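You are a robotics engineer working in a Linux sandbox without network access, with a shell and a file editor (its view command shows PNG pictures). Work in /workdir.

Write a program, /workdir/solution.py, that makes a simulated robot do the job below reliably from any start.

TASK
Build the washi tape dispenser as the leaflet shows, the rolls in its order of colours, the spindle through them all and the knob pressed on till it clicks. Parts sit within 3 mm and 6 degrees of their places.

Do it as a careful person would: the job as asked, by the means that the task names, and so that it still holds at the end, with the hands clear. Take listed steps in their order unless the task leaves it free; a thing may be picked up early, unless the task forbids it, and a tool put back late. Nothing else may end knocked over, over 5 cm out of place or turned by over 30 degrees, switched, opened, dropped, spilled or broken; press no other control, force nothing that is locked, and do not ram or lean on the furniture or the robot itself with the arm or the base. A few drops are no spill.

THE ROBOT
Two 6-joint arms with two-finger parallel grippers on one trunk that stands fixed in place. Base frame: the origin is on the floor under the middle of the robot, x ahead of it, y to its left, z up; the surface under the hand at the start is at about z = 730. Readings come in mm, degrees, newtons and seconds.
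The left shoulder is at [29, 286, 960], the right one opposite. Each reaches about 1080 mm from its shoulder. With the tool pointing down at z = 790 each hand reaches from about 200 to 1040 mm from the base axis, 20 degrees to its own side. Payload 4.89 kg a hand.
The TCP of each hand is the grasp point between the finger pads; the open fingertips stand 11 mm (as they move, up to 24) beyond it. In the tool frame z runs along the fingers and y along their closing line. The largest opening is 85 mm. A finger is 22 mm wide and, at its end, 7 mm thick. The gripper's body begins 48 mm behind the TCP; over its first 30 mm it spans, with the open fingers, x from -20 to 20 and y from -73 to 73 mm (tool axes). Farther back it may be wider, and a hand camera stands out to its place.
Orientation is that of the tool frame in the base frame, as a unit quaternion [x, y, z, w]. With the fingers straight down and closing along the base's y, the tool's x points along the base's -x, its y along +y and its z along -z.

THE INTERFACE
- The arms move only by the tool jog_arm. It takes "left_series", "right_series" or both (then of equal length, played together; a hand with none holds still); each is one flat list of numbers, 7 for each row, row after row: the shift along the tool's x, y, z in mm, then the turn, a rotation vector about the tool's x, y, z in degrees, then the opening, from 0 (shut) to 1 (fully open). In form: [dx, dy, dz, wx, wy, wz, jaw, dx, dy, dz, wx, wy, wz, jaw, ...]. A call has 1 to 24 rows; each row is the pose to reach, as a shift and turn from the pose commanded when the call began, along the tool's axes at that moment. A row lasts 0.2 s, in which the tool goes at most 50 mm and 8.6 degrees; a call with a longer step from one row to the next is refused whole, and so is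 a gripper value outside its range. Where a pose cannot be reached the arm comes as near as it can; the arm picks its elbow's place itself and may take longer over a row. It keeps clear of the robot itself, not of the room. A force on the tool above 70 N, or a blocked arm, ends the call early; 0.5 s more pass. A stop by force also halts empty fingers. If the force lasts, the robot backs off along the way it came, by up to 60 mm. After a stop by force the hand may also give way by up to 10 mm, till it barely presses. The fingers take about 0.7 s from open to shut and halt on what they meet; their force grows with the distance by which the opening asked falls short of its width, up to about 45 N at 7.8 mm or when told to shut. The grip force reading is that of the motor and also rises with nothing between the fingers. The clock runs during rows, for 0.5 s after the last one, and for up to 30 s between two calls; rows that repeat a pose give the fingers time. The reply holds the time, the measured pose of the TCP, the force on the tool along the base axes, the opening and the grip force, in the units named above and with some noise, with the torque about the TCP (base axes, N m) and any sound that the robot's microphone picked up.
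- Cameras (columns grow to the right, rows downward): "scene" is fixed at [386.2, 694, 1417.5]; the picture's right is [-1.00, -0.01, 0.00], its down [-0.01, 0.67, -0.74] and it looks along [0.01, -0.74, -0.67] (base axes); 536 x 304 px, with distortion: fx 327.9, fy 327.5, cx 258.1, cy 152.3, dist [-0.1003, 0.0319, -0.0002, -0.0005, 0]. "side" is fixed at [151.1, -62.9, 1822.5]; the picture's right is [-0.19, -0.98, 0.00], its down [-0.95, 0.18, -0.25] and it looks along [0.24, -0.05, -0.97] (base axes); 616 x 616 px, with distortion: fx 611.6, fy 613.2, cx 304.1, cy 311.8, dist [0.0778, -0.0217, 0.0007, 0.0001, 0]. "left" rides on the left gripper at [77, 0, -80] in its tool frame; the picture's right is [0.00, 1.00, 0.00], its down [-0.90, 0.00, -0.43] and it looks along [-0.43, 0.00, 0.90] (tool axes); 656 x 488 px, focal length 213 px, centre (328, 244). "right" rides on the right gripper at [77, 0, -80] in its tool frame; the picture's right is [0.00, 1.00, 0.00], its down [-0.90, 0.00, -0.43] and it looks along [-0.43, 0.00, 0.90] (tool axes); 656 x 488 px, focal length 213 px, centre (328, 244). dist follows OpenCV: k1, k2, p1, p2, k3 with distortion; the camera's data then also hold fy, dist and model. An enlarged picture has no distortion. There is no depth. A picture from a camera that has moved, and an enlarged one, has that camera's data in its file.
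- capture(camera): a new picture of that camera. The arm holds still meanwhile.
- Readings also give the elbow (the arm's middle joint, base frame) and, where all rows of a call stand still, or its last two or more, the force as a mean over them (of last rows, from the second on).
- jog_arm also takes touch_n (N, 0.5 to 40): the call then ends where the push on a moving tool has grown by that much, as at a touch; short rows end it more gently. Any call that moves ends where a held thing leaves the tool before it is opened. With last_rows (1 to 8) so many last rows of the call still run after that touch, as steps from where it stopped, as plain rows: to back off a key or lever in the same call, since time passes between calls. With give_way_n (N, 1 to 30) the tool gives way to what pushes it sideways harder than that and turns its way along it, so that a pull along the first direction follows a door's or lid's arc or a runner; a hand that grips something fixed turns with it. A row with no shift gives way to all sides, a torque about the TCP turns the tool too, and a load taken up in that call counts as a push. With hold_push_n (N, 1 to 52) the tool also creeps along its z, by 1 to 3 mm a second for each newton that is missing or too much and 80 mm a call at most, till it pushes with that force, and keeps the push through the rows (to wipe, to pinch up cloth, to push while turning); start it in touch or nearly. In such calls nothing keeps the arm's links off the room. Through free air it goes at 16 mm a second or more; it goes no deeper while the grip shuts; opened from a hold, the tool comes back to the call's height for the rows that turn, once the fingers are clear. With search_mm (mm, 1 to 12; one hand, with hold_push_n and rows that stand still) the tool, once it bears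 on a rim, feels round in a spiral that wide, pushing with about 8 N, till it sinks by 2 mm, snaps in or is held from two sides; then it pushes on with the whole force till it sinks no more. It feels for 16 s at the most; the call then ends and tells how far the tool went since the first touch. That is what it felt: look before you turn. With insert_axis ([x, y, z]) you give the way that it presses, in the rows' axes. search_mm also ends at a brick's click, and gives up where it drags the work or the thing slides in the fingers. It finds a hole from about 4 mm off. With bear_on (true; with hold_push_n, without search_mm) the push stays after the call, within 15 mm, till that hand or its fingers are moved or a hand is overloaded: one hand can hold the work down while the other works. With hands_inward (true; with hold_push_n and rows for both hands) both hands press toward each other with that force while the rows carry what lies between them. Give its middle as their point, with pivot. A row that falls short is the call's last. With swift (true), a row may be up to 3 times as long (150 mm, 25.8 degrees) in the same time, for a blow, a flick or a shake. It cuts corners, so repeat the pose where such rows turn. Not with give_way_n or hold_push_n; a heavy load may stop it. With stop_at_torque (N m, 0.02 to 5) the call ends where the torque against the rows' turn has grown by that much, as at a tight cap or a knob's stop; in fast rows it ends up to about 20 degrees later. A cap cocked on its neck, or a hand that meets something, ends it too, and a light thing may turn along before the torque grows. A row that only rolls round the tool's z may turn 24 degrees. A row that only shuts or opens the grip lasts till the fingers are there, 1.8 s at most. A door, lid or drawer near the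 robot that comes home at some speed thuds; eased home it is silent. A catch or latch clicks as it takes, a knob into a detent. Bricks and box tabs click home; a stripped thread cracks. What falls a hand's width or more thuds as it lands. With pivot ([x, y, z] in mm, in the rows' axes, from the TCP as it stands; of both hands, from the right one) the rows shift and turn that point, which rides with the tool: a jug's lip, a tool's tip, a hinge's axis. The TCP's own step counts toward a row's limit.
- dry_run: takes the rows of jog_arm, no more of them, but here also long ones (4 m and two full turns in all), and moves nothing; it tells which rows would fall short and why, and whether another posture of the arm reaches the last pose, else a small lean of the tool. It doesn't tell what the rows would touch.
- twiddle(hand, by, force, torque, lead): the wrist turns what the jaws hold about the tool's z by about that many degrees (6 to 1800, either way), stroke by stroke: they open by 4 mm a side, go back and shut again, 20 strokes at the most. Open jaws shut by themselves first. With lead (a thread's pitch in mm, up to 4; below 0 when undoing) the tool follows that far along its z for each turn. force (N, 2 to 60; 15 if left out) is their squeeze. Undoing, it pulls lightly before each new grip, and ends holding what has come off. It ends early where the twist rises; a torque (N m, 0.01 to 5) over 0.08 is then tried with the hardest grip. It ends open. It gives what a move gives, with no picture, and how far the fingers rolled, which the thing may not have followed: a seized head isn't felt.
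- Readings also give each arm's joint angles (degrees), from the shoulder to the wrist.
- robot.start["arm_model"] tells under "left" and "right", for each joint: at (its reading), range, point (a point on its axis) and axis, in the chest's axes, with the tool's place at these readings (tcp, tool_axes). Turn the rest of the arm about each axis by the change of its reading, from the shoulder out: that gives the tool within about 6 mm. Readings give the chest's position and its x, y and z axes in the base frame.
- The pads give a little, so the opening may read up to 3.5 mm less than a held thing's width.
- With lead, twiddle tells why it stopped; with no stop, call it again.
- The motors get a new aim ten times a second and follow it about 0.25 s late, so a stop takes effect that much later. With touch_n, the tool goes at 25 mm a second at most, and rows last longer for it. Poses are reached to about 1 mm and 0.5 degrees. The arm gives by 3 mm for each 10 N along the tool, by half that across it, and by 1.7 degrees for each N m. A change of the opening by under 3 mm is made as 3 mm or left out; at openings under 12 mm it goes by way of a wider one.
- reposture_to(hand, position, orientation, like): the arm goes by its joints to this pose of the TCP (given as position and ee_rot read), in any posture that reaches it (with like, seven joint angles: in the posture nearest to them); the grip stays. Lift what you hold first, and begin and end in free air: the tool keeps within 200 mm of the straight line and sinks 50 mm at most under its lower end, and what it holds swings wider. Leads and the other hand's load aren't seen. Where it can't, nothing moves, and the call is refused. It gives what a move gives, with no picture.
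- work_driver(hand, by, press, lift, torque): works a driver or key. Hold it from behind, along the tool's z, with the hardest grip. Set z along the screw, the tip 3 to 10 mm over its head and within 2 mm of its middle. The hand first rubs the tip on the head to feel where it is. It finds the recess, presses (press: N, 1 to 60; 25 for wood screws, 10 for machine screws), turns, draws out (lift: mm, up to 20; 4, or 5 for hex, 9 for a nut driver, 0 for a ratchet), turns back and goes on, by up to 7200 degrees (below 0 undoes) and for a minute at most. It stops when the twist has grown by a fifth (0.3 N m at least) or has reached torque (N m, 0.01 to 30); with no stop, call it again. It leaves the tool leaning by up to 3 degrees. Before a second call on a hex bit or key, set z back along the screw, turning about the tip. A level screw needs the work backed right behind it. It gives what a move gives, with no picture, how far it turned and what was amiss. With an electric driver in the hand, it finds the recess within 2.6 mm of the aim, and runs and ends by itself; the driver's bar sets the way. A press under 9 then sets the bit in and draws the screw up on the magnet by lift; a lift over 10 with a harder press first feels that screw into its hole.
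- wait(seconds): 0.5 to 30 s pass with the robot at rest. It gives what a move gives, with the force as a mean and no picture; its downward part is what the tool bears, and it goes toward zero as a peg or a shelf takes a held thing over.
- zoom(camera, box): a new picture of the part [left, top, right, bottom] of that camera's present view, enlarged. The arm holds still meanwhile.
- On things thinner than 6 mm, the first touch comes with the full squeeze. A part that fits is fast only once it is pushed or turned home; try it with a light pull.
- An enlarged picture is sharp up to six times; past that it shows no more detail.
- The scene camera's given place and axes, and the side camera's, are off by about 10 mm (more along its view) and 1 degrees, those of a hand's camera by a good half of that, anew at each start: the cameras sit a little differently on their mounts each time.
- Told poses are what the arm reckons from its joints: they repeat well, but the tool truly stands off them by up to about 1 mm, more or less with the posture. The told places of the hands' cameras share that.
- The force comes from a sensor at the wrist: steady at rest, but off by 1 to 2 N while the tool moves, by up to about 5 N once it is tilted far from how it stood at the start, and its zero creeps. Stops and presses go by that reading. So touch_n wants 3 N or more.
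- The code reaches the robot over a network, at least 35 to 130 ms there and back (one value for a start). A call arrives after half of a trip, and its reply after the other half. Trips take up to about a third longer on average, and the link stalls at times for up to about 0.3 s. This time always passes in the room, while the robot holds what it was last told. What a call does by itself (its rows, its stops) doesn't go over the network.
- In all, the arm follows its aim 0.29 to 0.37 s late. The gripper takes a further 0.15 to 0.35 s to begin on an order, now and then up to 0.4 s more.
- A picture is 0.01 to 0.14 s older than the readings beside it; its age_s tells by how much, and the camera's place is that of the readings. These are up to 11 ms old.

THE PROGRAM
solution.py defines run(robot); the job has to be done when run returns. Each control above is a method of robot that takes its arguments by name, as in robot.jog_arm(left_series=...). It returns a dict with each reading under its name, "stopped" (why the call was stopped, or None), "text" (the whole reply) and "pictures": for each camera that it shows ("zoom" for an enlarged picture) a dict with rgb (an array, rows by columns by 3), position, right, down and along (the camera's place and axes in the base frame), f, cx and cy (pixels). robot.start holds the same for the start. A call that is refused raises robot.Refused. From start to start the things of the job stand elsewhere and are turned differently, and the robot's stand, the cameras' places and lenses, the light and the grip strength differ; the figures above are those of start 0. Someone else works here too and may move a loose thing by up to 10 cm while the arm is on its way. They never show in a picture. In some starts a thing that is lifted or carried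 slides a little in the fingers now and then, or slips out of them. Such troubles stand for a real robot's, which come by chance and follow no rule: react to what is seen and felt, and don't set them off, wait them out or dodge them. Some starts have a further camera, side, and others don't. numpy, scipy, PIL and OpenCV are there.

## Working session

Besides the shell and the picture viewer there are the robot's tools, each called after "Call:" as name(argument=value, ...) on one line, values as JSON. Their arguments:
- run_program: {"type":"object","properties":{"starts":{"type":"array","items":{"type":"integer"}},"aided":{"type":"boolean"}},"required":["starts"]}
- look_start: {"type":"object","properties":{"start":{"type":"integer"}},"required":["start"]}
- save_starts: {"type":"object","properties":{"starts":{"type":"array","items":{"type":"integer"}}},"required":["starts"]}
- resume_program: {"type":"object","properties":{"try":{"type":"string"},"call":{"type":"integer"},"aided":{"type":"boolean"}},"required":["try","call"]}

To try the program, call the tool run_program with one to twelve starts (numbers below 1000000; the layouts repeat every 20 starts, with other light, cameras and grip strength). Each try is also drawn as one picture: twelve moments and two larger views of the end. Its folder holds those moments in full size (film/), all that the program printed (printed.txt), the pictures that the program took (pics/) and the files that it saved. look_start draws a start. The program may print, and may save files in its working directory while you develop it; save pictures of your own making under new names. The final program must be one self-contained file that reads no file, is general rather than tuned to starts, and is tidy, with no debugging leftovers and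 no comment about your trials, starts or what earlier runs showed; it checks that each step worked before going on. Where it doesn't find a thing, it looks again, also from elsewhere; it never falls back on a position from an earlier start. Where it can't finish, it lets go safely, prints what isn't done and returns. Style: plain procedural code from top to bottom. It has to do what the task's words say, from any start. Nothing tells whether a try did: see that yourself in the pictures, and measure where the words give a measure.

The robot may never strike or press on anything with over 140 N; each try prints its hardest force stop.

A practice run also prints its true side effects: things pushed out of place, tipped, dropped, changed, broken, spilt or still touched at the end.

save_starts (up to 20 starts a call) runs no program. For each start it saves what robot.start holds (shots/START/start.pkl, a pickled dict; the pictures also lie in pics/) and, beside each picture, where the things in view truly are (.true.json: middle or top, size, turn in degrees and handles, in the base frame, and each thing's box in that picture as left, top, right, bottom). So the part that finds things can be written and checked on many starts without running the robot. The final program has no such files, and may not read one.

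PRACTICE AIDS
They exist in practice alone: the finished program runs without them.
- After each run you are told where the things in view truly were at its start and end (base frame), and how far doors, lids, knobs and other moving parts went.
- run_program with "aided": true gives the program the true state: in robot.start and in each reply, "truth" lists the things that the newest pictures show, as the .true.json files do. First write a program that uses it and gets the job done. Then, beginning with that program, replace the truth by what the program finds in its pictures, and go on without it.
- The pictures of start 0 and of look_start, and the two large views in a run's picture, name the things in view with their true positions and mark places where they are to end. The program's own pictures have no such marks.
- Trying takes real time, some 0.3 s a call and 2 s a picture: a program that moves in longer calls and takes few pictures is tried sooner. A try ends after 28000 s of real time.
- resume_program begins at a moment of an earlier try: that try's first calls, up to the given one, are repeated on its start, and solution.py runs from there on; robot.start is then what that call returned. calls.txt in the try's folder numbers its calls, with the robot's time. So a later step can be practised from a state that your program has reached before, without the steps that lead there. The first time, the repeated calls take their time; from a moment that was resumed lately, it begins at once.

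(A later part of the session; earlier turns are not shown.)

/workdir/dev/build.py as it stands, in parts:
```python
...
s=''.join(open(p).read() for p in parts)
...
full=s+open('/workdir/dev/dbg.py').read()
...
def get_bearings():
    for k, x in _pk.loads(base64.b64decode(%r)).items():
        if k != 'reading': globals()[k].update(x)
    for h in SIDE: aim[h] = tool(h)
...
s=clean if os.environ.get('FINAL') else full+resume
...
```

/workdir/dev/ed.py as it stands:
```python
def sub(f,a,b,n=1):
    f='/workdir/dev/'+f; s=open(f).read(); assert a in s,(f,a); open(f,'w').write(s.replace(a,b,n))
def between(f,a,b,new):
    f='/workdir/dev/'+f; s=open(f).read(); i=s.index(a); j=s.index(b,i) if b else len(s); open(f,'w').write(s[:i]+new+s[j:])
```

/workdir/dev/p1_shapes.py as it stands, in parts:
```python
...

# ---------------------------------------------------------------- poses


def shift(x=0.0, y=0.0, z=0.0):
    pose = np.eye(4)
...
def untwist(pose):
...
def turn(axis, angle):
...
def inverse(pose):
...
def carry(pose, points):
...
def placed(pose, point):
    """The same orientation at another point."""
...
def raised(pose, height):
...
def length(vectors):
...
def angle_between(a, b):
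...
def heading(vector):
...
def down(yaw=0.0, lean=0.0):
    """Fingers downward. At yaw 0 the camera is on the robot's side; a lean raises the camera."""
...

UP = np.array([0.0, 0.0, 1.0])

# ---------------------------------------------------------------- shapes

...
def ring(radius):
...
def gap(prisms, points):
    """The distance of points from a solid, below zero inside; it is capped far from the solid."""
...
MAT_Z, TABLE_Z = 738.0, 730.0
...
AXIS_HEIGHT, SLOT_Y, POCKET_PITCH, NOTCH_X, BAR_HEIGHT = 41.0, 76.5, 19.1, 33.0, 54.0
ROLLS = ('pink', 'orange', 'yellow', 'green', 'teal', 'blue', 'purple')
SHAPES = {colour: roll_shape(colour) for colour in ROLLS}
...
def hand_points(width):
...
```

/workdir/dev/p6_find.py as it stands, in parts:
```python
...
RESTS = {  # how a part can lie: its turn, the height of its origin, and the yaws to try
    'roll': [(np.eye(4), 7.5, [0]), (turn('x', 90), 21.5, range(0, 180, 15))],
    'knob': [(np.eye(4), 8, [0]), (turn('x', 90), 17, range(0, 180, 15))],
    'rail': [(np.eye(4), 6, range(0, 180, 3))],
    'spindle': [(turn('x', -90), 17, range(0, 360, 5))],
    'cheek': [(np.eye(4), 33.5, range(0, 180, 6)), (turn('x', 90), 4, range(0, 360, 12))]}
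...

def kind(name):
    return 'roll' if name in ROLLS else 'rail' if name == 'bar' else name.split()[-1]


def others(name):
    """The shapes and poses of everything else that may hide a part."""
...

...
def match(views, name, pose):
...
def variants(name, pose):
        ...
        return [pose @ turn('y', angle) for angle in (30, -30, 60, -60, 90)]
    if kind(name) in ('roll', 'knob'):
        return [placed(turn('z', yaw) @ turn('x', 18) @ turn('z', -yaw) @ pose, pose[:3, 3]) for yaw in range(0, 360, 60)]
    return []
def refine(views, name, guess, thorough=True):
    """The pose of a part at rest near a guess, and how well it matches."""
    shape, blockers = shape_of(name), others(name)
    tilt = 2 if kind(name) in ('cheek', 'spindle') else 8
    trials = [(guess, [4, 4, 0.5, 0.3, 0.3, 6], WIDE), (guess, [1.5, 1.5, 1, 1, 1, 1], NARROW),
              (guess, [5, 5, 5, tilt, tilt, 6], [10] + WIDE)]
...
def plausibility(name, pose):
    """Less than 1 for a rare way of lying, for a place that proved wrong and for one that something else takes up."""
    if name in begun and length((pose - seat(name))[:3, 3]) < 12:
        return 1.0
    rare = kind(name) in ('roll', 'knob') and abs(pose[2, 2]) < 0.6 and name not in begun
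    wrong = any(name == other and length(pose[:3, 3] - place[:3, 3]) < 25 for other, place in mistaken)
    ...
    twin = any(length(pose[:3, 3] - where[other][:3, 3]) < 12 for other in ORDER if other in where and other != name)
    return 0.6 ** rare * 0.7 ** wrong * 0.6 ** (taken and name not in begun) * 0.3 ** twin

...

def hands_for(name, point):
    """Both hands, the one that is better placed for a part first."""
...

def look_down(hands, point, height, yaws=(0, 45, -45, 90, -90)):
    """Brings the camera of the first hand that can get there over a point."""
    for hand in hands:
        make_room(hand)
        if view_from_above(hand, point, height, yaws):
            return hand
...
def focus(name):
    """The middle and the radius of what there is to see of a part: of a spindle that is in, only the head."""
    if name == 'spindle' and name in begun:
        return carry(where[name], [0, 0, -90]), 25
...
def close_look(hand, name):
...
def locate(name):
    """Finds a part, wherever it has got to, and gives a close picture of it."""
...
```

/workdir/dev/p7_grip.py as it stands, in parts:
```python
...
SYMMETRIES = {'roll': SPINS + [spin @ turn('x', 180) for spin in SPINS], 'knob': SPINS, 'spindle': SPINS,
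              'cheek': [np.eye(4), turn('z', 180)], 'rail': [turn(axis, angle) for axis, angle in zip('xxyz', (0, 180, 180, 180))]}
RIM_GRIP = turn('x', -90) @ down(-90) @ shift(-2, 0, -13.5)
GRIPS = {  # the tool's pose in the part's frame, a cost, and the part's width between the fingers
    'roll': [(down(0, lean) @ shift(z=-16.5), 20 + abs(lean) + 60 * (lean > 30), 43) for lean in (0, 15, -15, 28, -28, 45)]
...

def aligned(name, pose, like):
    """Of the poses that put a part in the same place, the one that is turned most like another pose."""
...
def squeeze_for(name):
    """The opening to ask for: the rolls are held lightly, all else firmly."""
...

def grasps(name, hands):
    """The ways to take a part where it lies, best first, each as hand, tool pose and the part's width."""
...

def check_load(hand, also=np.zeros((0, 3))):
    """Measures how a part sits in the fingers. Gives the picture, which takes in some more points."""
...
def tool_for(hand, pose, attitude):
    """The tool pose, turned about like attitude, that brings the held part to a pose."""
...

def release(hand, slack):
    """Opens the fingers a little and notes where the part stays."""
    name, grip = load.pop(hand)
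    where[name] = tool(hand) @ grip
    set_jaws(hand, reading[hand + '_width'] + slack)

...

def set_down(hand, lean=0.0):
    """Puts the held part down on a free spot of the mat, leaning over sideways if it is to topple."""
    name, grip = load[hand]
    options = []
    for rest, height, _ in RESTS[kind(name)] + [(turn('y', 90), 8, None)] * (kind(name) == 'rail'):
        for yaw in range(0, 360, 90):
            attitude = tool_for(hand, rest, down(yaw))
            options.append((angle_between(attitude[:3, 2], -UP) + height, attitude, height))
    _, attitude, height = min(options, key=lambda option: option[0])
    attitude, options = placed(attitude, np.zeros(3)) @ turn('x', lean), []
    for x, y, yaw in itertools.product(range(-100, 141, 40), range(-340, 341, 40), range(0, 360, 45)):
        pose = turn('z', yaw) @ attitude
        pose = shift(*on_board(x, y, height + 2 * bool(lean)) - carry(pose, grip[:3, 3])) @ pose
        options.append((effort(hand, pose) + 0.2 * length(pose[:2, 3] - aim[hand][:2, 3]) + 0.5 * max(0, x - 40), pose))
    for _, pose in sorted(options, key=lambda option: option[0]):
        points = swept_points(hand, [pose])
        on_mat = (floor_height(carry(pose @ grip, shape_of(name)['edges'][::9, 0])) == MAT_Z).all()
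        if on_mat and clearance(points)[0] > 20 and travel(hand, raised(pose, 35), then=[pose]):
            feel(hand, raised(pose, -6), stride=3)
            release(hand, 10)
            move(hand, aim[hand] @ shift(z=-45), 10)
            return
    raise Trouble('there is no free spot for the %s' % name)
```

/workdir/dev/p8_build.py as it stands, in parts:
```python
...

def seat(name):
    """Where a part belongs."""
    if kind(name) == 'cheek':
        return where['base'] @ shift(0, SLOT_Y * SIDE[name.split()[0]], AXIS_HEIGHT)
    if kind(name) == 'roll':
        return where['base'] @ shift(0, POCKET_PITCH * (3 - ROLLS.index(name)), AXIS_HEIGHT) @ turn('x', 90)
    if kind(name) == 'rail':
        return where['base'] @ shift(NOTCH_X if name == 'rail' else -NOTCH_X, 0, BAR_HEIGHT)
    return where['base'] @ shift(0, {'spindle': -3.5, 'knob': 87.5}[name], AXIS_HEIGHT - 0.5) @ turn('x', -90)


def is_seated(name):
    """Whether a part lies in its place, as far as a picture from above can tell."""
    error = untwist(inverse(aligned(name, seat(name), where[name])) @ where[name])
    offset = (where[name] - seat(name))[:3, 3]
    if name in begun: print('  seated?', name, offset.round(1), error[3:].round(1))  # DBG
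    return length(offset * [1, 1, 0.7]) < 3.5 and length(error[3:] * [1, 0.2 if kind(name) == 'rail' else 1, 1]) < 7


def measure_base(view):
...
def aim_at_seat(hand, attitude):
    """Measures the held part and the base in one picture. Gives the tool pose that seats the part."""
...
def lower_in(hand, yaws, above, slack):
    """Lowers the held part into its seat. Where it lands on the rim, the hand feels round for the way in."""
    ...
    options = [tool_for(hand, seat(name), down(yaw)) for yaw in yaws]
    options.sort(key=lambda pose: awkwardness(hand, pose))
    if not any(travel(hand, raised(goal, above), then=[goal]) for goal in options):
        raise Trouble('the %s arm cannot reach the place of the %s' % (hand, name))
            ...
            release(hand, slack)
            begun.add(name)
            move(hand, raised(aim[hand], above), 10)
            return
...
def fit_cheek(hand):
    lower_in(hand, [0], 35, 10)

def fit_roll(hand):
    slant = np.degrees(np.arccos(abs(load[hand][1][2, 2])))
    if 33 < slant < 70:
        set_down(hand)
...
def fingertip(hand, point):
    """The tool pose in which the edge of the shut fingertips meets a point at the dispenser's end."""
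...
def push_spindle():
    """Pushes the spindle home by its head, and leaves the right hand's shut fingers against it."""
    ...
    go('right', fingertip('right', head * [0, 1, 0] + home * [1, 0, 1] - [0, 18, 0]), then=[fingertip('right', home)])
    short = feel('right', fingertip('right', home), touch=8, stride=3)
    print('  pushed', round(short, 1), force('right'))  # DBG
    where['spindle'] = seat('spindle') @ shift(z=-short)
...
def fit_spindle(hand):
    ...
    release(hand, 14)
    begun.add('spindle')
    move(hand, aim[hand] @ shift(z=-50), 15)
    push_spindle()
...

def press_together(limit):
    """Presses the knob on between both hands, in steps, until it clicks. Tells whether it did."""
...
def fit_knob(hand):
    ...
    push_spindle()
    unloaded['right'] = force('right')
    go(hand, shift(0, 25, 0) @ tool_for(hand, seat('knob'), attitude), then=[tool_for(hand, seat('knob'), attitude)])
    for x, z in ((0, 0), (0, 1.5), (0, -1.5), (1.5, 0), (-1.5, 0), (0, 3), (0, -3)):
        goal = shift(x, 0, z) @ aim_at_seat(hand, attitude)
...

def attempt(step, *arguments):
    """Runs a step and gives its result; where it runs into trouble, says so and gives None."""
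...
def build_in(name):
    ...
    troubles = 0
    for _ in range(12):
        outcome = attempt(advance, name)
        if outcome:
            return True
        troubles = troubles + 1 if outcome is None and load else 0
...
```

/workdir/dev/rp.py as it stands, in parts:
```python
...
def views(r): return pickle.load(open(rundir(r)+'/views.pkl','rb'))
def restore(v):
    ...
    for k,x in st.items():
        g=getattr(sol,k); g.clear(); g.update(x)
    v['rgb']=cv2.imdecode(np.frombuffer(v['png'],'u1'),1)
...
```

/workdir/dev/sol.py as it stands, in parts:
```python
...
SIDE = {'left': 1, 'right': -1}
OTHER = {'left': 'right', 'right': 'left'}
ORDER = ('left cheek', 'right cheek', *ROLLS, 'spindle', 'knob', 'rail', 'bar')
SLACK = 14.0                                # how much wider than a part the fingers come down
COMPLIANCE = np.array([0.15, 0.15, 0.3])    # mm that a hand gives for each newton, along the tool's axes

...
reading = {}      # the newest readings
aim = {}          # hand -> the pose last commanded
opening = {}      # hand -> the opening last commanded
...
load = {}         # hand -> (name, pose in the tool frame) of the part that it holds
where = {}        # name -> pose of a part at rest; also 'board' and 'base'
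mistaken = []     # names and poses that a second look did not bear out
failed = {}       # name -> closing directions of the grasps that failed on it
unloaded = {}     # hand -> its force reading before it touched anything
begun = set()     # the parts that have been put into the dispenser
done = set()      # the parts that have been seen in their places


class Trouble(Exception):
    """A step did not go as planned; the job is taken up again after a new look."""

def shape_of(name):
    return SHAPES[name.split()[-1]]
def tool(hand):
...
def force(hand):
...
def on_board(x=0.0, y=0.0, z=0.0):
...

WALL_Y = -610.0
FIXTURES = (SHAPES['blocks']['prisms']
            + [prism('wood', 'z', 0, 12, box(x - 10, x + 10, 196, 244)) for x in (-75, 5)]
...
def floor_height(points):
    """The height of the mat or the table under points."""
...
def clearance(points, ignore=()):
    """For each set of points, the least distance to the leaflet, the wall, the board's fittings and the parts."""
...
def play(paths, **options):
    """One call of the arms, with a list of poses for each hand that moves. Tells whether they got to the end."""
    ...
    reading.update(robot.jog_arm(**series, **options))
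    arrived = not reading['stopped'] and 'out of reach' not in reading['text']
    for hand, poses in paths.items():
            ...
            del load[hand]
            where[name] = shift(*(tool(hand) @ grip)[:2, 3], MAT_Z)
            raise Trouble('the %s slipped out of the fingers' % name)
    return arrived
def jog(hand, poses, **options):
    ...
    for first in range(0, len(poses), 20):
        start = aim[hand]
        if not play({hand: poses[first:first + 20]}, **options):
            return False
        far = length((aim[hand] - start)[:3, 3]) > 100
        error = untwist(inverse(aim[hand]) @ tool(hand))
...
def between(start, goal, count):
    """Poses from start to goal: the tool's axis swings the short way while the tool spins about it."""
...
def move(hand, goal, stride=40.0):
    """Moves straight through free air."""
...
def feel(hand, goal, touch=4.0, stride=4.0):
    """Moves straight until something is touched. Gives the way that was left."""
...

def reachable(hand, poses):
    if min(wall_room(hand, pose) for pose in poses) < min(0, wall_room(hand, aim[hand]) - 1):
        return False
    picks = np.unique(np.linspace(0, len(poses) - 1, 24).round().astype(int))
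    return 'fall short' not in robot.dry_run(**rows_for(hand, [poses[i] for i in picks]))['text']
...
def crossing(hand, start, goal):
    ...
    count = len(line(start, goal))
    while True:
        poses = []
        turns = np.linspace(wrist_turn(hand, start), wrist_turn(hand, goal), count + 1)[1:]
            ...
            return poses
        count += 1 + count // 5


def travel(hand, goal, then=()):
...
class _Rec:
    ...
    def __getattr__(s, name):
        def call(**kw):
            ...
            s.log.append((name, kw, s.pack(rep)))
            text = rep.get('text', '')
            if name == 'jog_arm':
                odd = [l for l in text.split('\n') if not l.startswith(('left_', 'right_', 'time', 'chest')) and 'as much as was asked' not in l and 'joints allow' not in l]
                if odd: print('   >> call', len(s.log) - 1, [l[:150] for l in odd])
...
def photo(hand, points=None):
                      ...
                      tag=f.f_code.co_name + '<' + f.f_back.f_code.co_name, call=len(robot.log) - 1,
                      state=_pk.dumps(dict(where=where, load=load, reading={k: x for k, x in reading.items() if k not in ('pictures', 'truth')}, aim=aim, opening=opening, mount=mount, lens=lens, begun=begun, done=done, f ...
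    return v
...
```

```bash
cd /workdir/dev; python3 - <<'E'
from ed import *
# ---- p2
sub('p2_motion.py',"SLACK = 14.0                                # how much wider than a part the fingers come down\n","TIME_LIMIT = 2400.0                         # no new attempt is begun after this time\nMOST_TILT = 68.0                            # a hand that leans more brings its wrist too near the table\n")
sub('p2_motion.py',"begun = set()     # the parts that have been put into the dispenser\ndone = set()      # the parts that have been seen in their places\n","handled = set()   # the parts that have been picked up, and so may lie any way up\nheard = set()     # the sounds since the knob was picked up\ndone = set()      # the parts that have been seen in their places\n")
sub('p2_motion.py',"WALL_Y = -610.0\n",'''def seat(name):
    """Where a part belongs."""
    if kind(name) == 'cheek':
        return where['base'] @ shift(0, SLOT_Y * SIDE[name.split()[0]], AXIS_HEIGHT)
    if kind(name) == 'roll':
        return where['base'] @ shift(0, POCKET_PITCH * (3 - ROLLS.index(name)), AXIS_HEIGHT) @ turn('x', 90)
    if kind(name) == 'rail':
        return where['base'] @ shift(NOTCH_X if name == 'rail' else -NOTCH_X, 0, BAR_HEIGHT)
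    return where['base'] @ shift(0, {'spindle': -3.5, 'knob': 87.5}[name], AXIS_HEIGHT - 0.5) @ turn('x', -90)


def near_seat(name, pose):
    """Whether a part is in or close to its place; the spindle may stand out along its axis."""
    offset = (pose - seat(name))[:3, 3] * [1, 0.1 if name == 'spindle' else 1, 1]
    return length(offset) < 12


WALL_Y = -610.0
''')
sub('p2_motion.py','def shape_of(name):','''def kind(name):
    return 'roll' if name in ROLLS else 'rail' if name == 'bar' else name.split()[-1]


def shape_of(name):''')
between('p6_find.py','def kind(name)','def others','')
between('p8_build.py','def seat(name)','def is_seated','')
sub('p2_motion.py',"            where[name] = shift(*(tool(hand) @ grip)[:2, 3], MAT_Z)\n","            where[name] = tool(hand) @ grip\n")
sub('p2_motion.py',"    arrived = not reading['stopped']","    heard.update(sound for sound in ('snap', 'click') if sound in reading['text'])\n    arrived = not reading['stopped']")
sub('p2_motion.py',"""def reachable(hand, poses):
""","""def reachable(hand, poses):
    if max(tilt_of(pose) for pose in poses) > max(MOST_TILT, tilt_of(aim[hand]) + 1):
        return False
""")
sub('p1_shapes.py',"UP = np.array([0.0, 0.0, 1.0])\n\n","""def tilt_of(pose):
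    \"\"\"How far the fingers are from pointing straight down.\"\"\"
    return angle_between(pose[:3, 2], -UP)


""")
sub('p1_shapes.py',"# ---------------------------------------------------------------- poses\n","# ---------------------------------------------------------------- poses\n\nUP = np.array([0.0, 0.0, 1.0])\n")
sub('p2_motion.py',"    while True:\n        poses = []","    while count < 100:\n        poses = []")
sub('p2_motion.py',"        count += 1 + count // 5\n","        count += 1 + count // 5\n    raise Trouble('the %s arm found no smooth way' % hand)\n")
sub('p2_motion.py',"    start = aim[hand]\n    for height in max(","    start = aim[hand]\n    if tilt_of(goal) > MOST_TILT:\n        return False\n    for height in max(")
# ---- p6
sub('p6_find.py',"    if name in begun and length((pose - seat(name))[:3, 3]) < 12:\n","    if name in handled and near_seat(name, pose):\n")
sub('p6_find.py',"abs(pose[2, 2]) < 0.6 and name not in begun","abs(pose[2, 2]) < 0.6 and name not in handled")
sub('p6_find.py',"(taken and name not in begun)","(taken and name not in handled)")
between('p6_find.py','def hands_for','def look_down','''def usual_hand(name):
    return 'right' if kind(name) in ('roll', 'spindle') else 'left'


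def hands_for(name, point):
    """Both hands, the one that is better placed for a part first."""
    usual = 'left' if name in ROLLS and near_seat(name, shift(*point)) else usual_hand(name)
    above = shift(*point + 60 * UP) @ down()
    return sorted(SIDE, key=lambda hand: awkwardness(hand, above) + 150 * (hand != usual))


''')
sub('p6_find.py',"if name == 'spindle' and name in begun:","if name == 'spindle' and near_seat(name, where[name]):")
sub('p6_find.py',"    if kind(name) in ('roll', 'knob'):\n        return [placed(","    if kind(name) in ('roll', 'knob') or name in handled:\n        return [placed(")
sub('p6_find.py',"    tilt = 2 if kind(name) in ('cheek', 'spindle') else 8\n","    tilt = 2 if kind(name) in ('cheek', 'spindle') and name not in handled else 8\n")
# ---- p7
between('p7_grip.py','GRIPS = {','def aligned','''NOTCH_GRIPS = [shift(0, 4.8 * side, 6.2) @ down(90, -45 * side) @ shift(z=-19.5) for side in (1, -1)]
GRIPS = {  # the tool's pose in the part's frame, a cost, the part's width between the fingers, and the opening to come with
    'roll': [(down(0, lean) @ shift(z=-16.5), 20 + abs(lean) + 60 * (lean > 30), 43, 57) for lean in (0, 15, -15, 28, -28, 45)]
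            + [(RIM_GRIP, 0, 43, 57)],
    'knob': [(down(0, -30) @ shift(3, 0, -19.5), 0, 34, 48)],
    'spindle': [(shift(z=-61) @ turn('x', 90) @ down(-90, 15) @ shift(z=-16), 0, 24, 38)],
    'cheek': [(shift(z=28.5) @ down(), 0, 8, 22)] + [(grip, 100, 55, 59.5) for grip in NOTCH_GRIPS],
    'rail': [(turn('y', roll) @ shift(y=along) @ down(90, lean) @ shift(z=-21.5), abs(along) + abs(lean), width, 25)
             for roll, width in ((0, 10), (90, 12)) for along in (0, 15, -15) for lean in (0, 15, -15)]}


''')
between('p7_grip.py','def grasps(','def check_load','''def grasps(name, hand):
    """The best ways for a hand to take a part where it lies: cost, tool pose, the part's width and the opening."""
    pose, options = where[name], []
    if kind(name) not in ('cheek', 'rail'):
        pose = aligned(name, pose, turn('z', heading(pose[:3, 2]) + 90) @ turn('x', 90))
    for same, (grip, cost, width, wide) in itertools.product(SYMMETRIES[kind(name)], GRIPS[kind(name)]):
        grasp = pose @ same @ grip
        tilt, slant = tilt_of(grasp), abs(90 - angle_between(grasp[:3, 1], UP))
        if tilt > (64 if name == 'knob' else 55) or slant > 40:
            continue
        points = carry(grasp, np.vstack([hand_points(width), hand_points(wide)]))
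        sunk = max(0, (floor_height(points) + 1.2 - points[:, 2]).max() / np.cos(np.radians(tilt)))
        grasp = grasp @ shift(z=-sunk)
        room = clearance(np.array([carry(grasp @ shift(z=z), hand_points(wide)) for z in (0, -20, -45)]), [name]).min()
        if sunk < 7 and room > -1:
            cost += 0.2 * tilt + 0.5 * slant + 5 * sunk + 12 * max(0, 6 - room) + effort(hand, grasp)
            cost += sum(60 * np.exp(-(angle_between(grasp[:3, 1], axis) / 25) ** 2) for axis in failed.get(name, []))
            options.append((cost, grasp, width, wide))
    return sorted(options, key=lambda option: option[0])[:12]


def approach(name, hands):
    """Brings a hand, open, to just above a part."""
    handicap = 1000 if name in ('spindle', 'knob') else 60
    options = [(cost + handicap * (hand != usual_hand(name)), hand, *rest) for hand in hands for cost, *rest in grasps(name, hand)]
    for _, hand, grasp, width, wide in sorted(options, key=lambda option: option[0]):
        make_room(hand)
        opening[hand] = wide
        if travel(hand, grasp @ shift(z=-45), then=[grasp]):
            return hand, grasp, width, wide
    raise Trouble('no hand can get at the %s' % name)


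def take(name, view):
    """Picks up a part that a picture has just shown."""
    hand, *_ = approach(name, SIDE)
    second = close_look(hand, name)
    where[name], _ = refine([second, view], name, where[name])
    note('hover', name, where[name], match([second], name, where[name]))  # DBG
    if match([second], name, where[name]) < 0.4:
        mistaken.append((name, where[name]))
        raise Trouble('the %s is no longer where it was' % name)
    hand, grasp, width, wide = approach(name, [hand])
    handled.add(name)
    blocked = feel(hand, grasp, touch=5, stride=4) > 3
    if blocked or abs(set_jaws(hand, squeeze_for(name)) - width) > 4:
        failed.setdefault(name, []).extend([grasp[:3, 1], -grasp[:3, 1]])
        set_jaws(hand, wide)
        move(hand, grasp @ shift(z=-45), 15)
        raise Trouble('the fingers did not get hold of the %s' % name)
    print('  took', name, hand, reading[hand + '_width'], untwist(inverse(tool(hand)) @ grasp).round(1), 'tilt %.0f' % tilt_of(grasp))  # DBG
    load[hand] = name, shift(*(inverse(tool(hand)) @ grasp)[:3, 3] * [1, 0, 1]) @ inverse(grasp) @ where.pop(name)
    move(hand, raised(aim[hand], 30), 10)


''')
between('p7_grip.py','def set_down(',None,'''def set_down(hand, lean=0.0):
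    """Puts the held part down on a free spot of the mat, leaning over sideways if it is to topple."""
    name, grip = load[hand]
    make_room(hand)
    rests = RESTS[kind(name)] + [(turn('y', 90), 8, None)] * (kind(name) == 'rail')
    options = [(tool_for(hand, rest, down(yaw)), height) for rest, height, _ in rests for yaw in range(0, 360, 90)]
    attitude, height = min(options, key=lambda option: tilt_of(option[0]) + option[1])
    attitude, options = placed(attitude, np.zeros(3)) @ turn('x', lean), []
    for x, y, yaw in itertools.product(range(-100, 141, 40), range(-340, 341, 40), range(0, 360, 45)):
        spot = on_board(x, y, height + 2 * bool(lean))
        put, opposite = (shift(*spot) @ turn('z', yaw + half) @ attitude @ shift(*-grip[:3, 3]) for half in (0, 180))
        again = opposite if name == 'knob' and height > 10 else shift(*spot + 20 * UP) @ down()
        cost = effort(hand, put) + 2 * awkwardness(usual_hand(name), again) + 0.2 * length(spot - aim[hand][:3, 3])
        options.append((cost + 0.5 * max(0, x - 40), put, again))
    for _, put, again in sorted(options, key=lambda option: option[0])[:400]:
        on_mat = (floor_height(carry(put @ grip, shape_of(name)['edges'][::9, 0])) == MAT_Z).all()
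        room = min(clearance(swept_points(hand, [put]))[0], clearance(carry(again, hand_points(57))[None])[0] + 10)
        if on_mat and room > 20 and travel(hand, raised(put, 35), then=[put]):
            feel(hand, raised(put, -6), stride=3)
            release(hand, 10)
            move(hand, aim[hand] @ shift(z=-45), 10)
            return
    raise Trouble('there is no free spot for the %s' % name)


''')
sub('p7_grip.py','''def release(hand, slack):
    """Opens the fingers a little and notes where the part stays."""
    name, grip = load.pop(hand)
    where[name] = tool(hand) @ grip
    set_jaws(hand, reading[hand + '_width'] + slack)''','''def release(hand, slack):
    """Opens the fingers a little, least where they are in a cheek's notches, and notes where the part stays."""
    name, grip = load.pop(hand)
    where[name], width = tool(hand) @ grip, reading[hand + '_width']
    set_jaws(hand, width + (4.5 if width > 50 else slack))''')
# ---- p8
sub('p8_build.py',"    if name in begun: print(","    if name in handled: print(")
sub('p8_build.py',"    options.sort(key=lambda pose: awkwardness(hand, pose))\n","    options.sort(key=lambda pose: effort(hand, pose) - 30 * min(3, clearance(carry(pose, hand_points(45))[None])[0]))\n")
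sub('p8_build.py',"            begun.add(name)\n","")
sub('p8_build.py',"    begun.add('spindle')\n","")
sub('p8_build.py',"lower_in(hand, [0], 35, 10)","lower_in(hand, [0] if reading[hand + '_width'] < 20 else [-90, 90], 35, 10)")
sub('p8_build.py',"    slant = np.degrees(np.arccos(abs(load[hand][1][2, 2])))\n","    slant = 90 - abs(90 - tilt_of(load[hand][1]))\n")
sub('p8_build.py','''    make_room(hand)
    attitude, outside = down(-90, 15)''','''    make_room(hand)
    attitude, outside = down(-90, 15)''')
between('p8_build.py','def press_together','def attempt','''def press_together():
    """Presses the knob on between both hands, in steps and evenly from both sides, until it clicks."""
    pushes = dict(left=0.0, right=0.0)
    for _ in range(30):
        if heard or max(pushes.values()) > 55:
            break
        paths = {}
        for hand in SIDE:
            axes, more = aim[hand][:3, :3], np.clip(4 + 0.7 * (pushes[OTHER[hand]] - pushes[hand]), -2, 6)
            paths[hand] = [shift(*axes @ (COMPLIANCE * axes[1] * -SIDE[hand] * more)) @ aim[hand]] * 2
        play(paths)
        pushes = {hand: (force(hand) - unloaded[hand])[1] * SIDE[hand] for hand in SIDE}
        print('   press %.1f %.1f' % tuple(pushes.values()), reading['left_position'], reading['right_position'], heard)  # DBG
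    play({hand: [placed(aim[hand], tool(hand)[:3, 3])] * 2 for hand in SIDE})


def shows_hole(view, pose):
    """Whether the knob's face that ought to be plain has the hole in it."""
    spots = np.vstack([np.c_[ring(radius), np.full(48, 8)] for radius in (1, 3, 5, 7, 9)])
    light = sample(view['image'], project(view, carry(pose, spots))).sum(-1)
    print('  hole?', np.percentile(light, [10, 50, 90]).round(2))  # DBG
    return np.percentile(light, 10) < 0.8 * np.percentile(light, 90)


def fit_knob(hand):
    """Slides the knob onto the spindle's peg and presses it on, with the right hand backing the spindle."""
    if shows_hole(check_load(hand), tool(hand) @ load[hand][1]):
        load[hand] = 'knob', load[hand][1] @ turn('x', 180)
        return set_down(hand)
    attitude, outside = down(90, 60), shift(y=16)
    heard.clear()
    push_spindle()
    go(hand, shift(0, 25, 0) @ tool_for(hand, seat('knob'), attitude), then=[tool_for(hand, seat('knob'), attitude)])
    for x, z in ((0, 0), (0, 1.5), (0, -1.5), (1.5, 0), (-1.5, 0), (0, 3), (0, -3)):
        goal = shift(x, 0, z) @ aim_at_seat(hand, attitude)
        move(hand, outside @ goal)
        unloaded[hand] = force(hand)
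        short = feel(hand, shift(y=-2) @ goal, stride=1.5) - 2
        print('  knob on', x, z, round(short, 1), (tool(hand) - goal)[:3, 3].round(1), force(hand))  # DBG
        if short < 5.5:
            break
        move(hand, outside @ goal, 5)
    else:
        raise Trouble('the knob does not go onto the peg')
    press_together()
    release(hand, 12)
    move(hand, aim[hand] @ shift(z=-45), 10)
    move('right', shift(y=-20) @ aim['right'], 10)


def press_knob():
    """Presses a knob that sits loose on the peg, with the shut fingers of both hands."""
    face = carry(seat('knob'), [0, 0, 8])
    push_spindle()
    opening['left'] = 0
    go('left', fingertip('left', face + [0, 25, 0]), then=[fingertip('left', face)])
    unloaded['left'] = force('left')
    feel('left', fingertip('left', face - [0, 3, 0]), stride=2)
    press_together()
    for hand in SIDE:
        move(hand, shift(y=20 * SIDE[hand]) @ aim[hand], 10)


FITTERS = {'cheek': fit_cheek, 'roll': fit_roll, 'spindle': fit_spindle, 'knob': fit_knob, 'rail': fit_rail}


def advance(name):
    """Does the next thing that a part needs. Tells whether it was seen to be in its place."""
    if not load:
        view = locate(name)
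        if is_seated(name) and (name != 'knob' or heard):
            return True
        if name == 'spindle' and near_seat(name, where[name]):
            push_spindle()
        elif name == 'knob' and near_seat(name, where[name]):
            press_knob()
        else:
            take(name, view)
    for hand in list(load):
        if name in ('spindle', 'knob') and hand != usual_hand(name):
            set_down(hand)
        else:
            FITTERS[kind(name)](hand)
    return False


''')
sub('p8_build.py',"    short = feel('right', fingertip('right', home), touch=8, stride=3)\n","    unloaded['right'] = force('right')\n    short = feel('right', fingertip('right', home), touch=8, stride=3)\n")
sub('p8_build.py',"    for _ in range(12):\n        outcome","    for _ in range(12):\n        if reading['time'] > TIME_LIMIT:\n            break\n        outcome")
sub('dbg.py',"begun=begun, done=done","handled=handled, heard=heard, unloaded=unloaded, done=done")
sub('dbg.py',"            text = rep.get('text', '')\n","            text = rep.get('text', '')\n            if rep.get('time', 0) - s.start['time'] > 1500 or 'the hardest at' in text: raise SystemError('watchdog ' + text[-300:])\n")
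sub('dbg.py',"and 'joints allow' not in l]","and 'joints allow' not in l and 'so far' not in l]")
sub('rp.py',"        g=getattr(sol,k);","        g=getattr(sol,{'begun':'handled'}.get(k,k));")
sub('build.py',"globals()[k].update(x)","globals()[{'begun': 'handled'}.get(k, k)].update(x)")
E
grep -n 'SLACK\|begun' p*.py; python3 build.py; python3 -m pyflakes sol.py 2>&1 | head; python3 - <<'E'
import sys; sys.path.insert(0,'/workdir/dev')
from sol import *
for g in NOTCH_GRIPS:
    print(g.round(2)[:3]); 
    for w in (55,59.5):
        P=carry(g,hand_points(w)); print(w,gap(SHAPES['cheek']['prisms'],P).min().round(1),P[:,1].min().round(1),P[:,1].max().round(1))
E
```

```text
p2_motion.py:6:TIME_LIMIT = 2400.0                         # no new attempt is begun after this time
1461 lines
python3.13: No module named pyflakes
[[-0.   -1.    0.   -0.  ]
 [-0.71  0.    0.71 -8.99]
 [-0.71  0.   -0.71 19.99]]
55 -3.9 -252.9 12.8
59.5 -3.3 -252.9 12.3
[[-0.   -1.   -0.    0.  ]
 [-0.71  0.   -0.71  8.99]
 [ 0.71  0.   -0.71 19.99]]
55 -3.9 -12.8 252.9
59.5 -3.3 -12.3 252.9
```

```bash
cd /workdir/dev; python3 - <<'E'
from ed import *
sub('p7_grip.py',"down(90, -45 * side)","down(90, 45 * side)")
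E
python3 build.py; python3 - <<'E'
import sys; sys.path.insert(0,'/workdir/dev')
from rp import *
import time
for g in NOTCH_GRIPS:
    for w in (55,59.5):
        P=carry(g,hand_points(w)); print(w,gap(SHAPES['cheek']['prisms'],P).min().round(1),P[:,1].min().round(1),P[:,1].max().round(1))
V=views('/workdir/runs/014_start0')
print([(i,v['tag'].split('<')[-1]) for i,v in enumerate(V)][-8:])
v=restore(V[-1]); n='right cheek'; print(sol.where[n].round(1))
for h in SIDE:
    t=time.time(); G=grasps(n,h); print(h,[(round(c),round(tilt_of(g)),round(heading(g[:3,2])),w) for c,g,w,_ in G],time.time()-t)
E
```

```text
1461 lines
55 -0.2 -3.2 262.5
59.5 1.1 -2.7 262.5
55 -0.2 -262.5 3.2
59.5 1.1 -262.5 2.7
[(19, 'take'), (20, 'confirm'), (21, 'advance'), (22, 'confirm'), (23, 'confirm'), (24, 'confirm'), (25, 'confirm'), (26, 'confirm')]
[[ -0.1   0.    1.  411.6]
 [  1.   -0.    0.1  48.2]
 [  0.    1.   -0.  742.8]
 [  0.    0.    0.    1. ]]
left [] 0.004466056823730469
right [] 0.004079580307006836
```

```bash
cd /workdir; wc -l dev/p*.py dev/dbg.py solution.py; ls runs
```

```text
   225 dev/p1_shapes.py
   275 dev/p2_motion.py
   105 dev/p3_camera.py
   142 dev/p4_fit.py
   126 dev/p5_board.py
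   178 dev/p6_find.py
   183 dev/p7_grip.py
   245 dev/p8_build.py
    51 dev/dbg.py
  1530 solution.py
  3060 total
002_start0
003_start0
004_start0
005_start0
006_start0
007_start0
008_start0
009_start0
010_start0
010_start1
011_start1
011_start13
011_start16
011_start18
011_start2
011_start3
011_start5
011_start7
011_start8
012_start0
013_start0
013_start3
014_start0
014_start3
015_start3
016_start3
017_start0
017_start1
017_start2
017_start5
```

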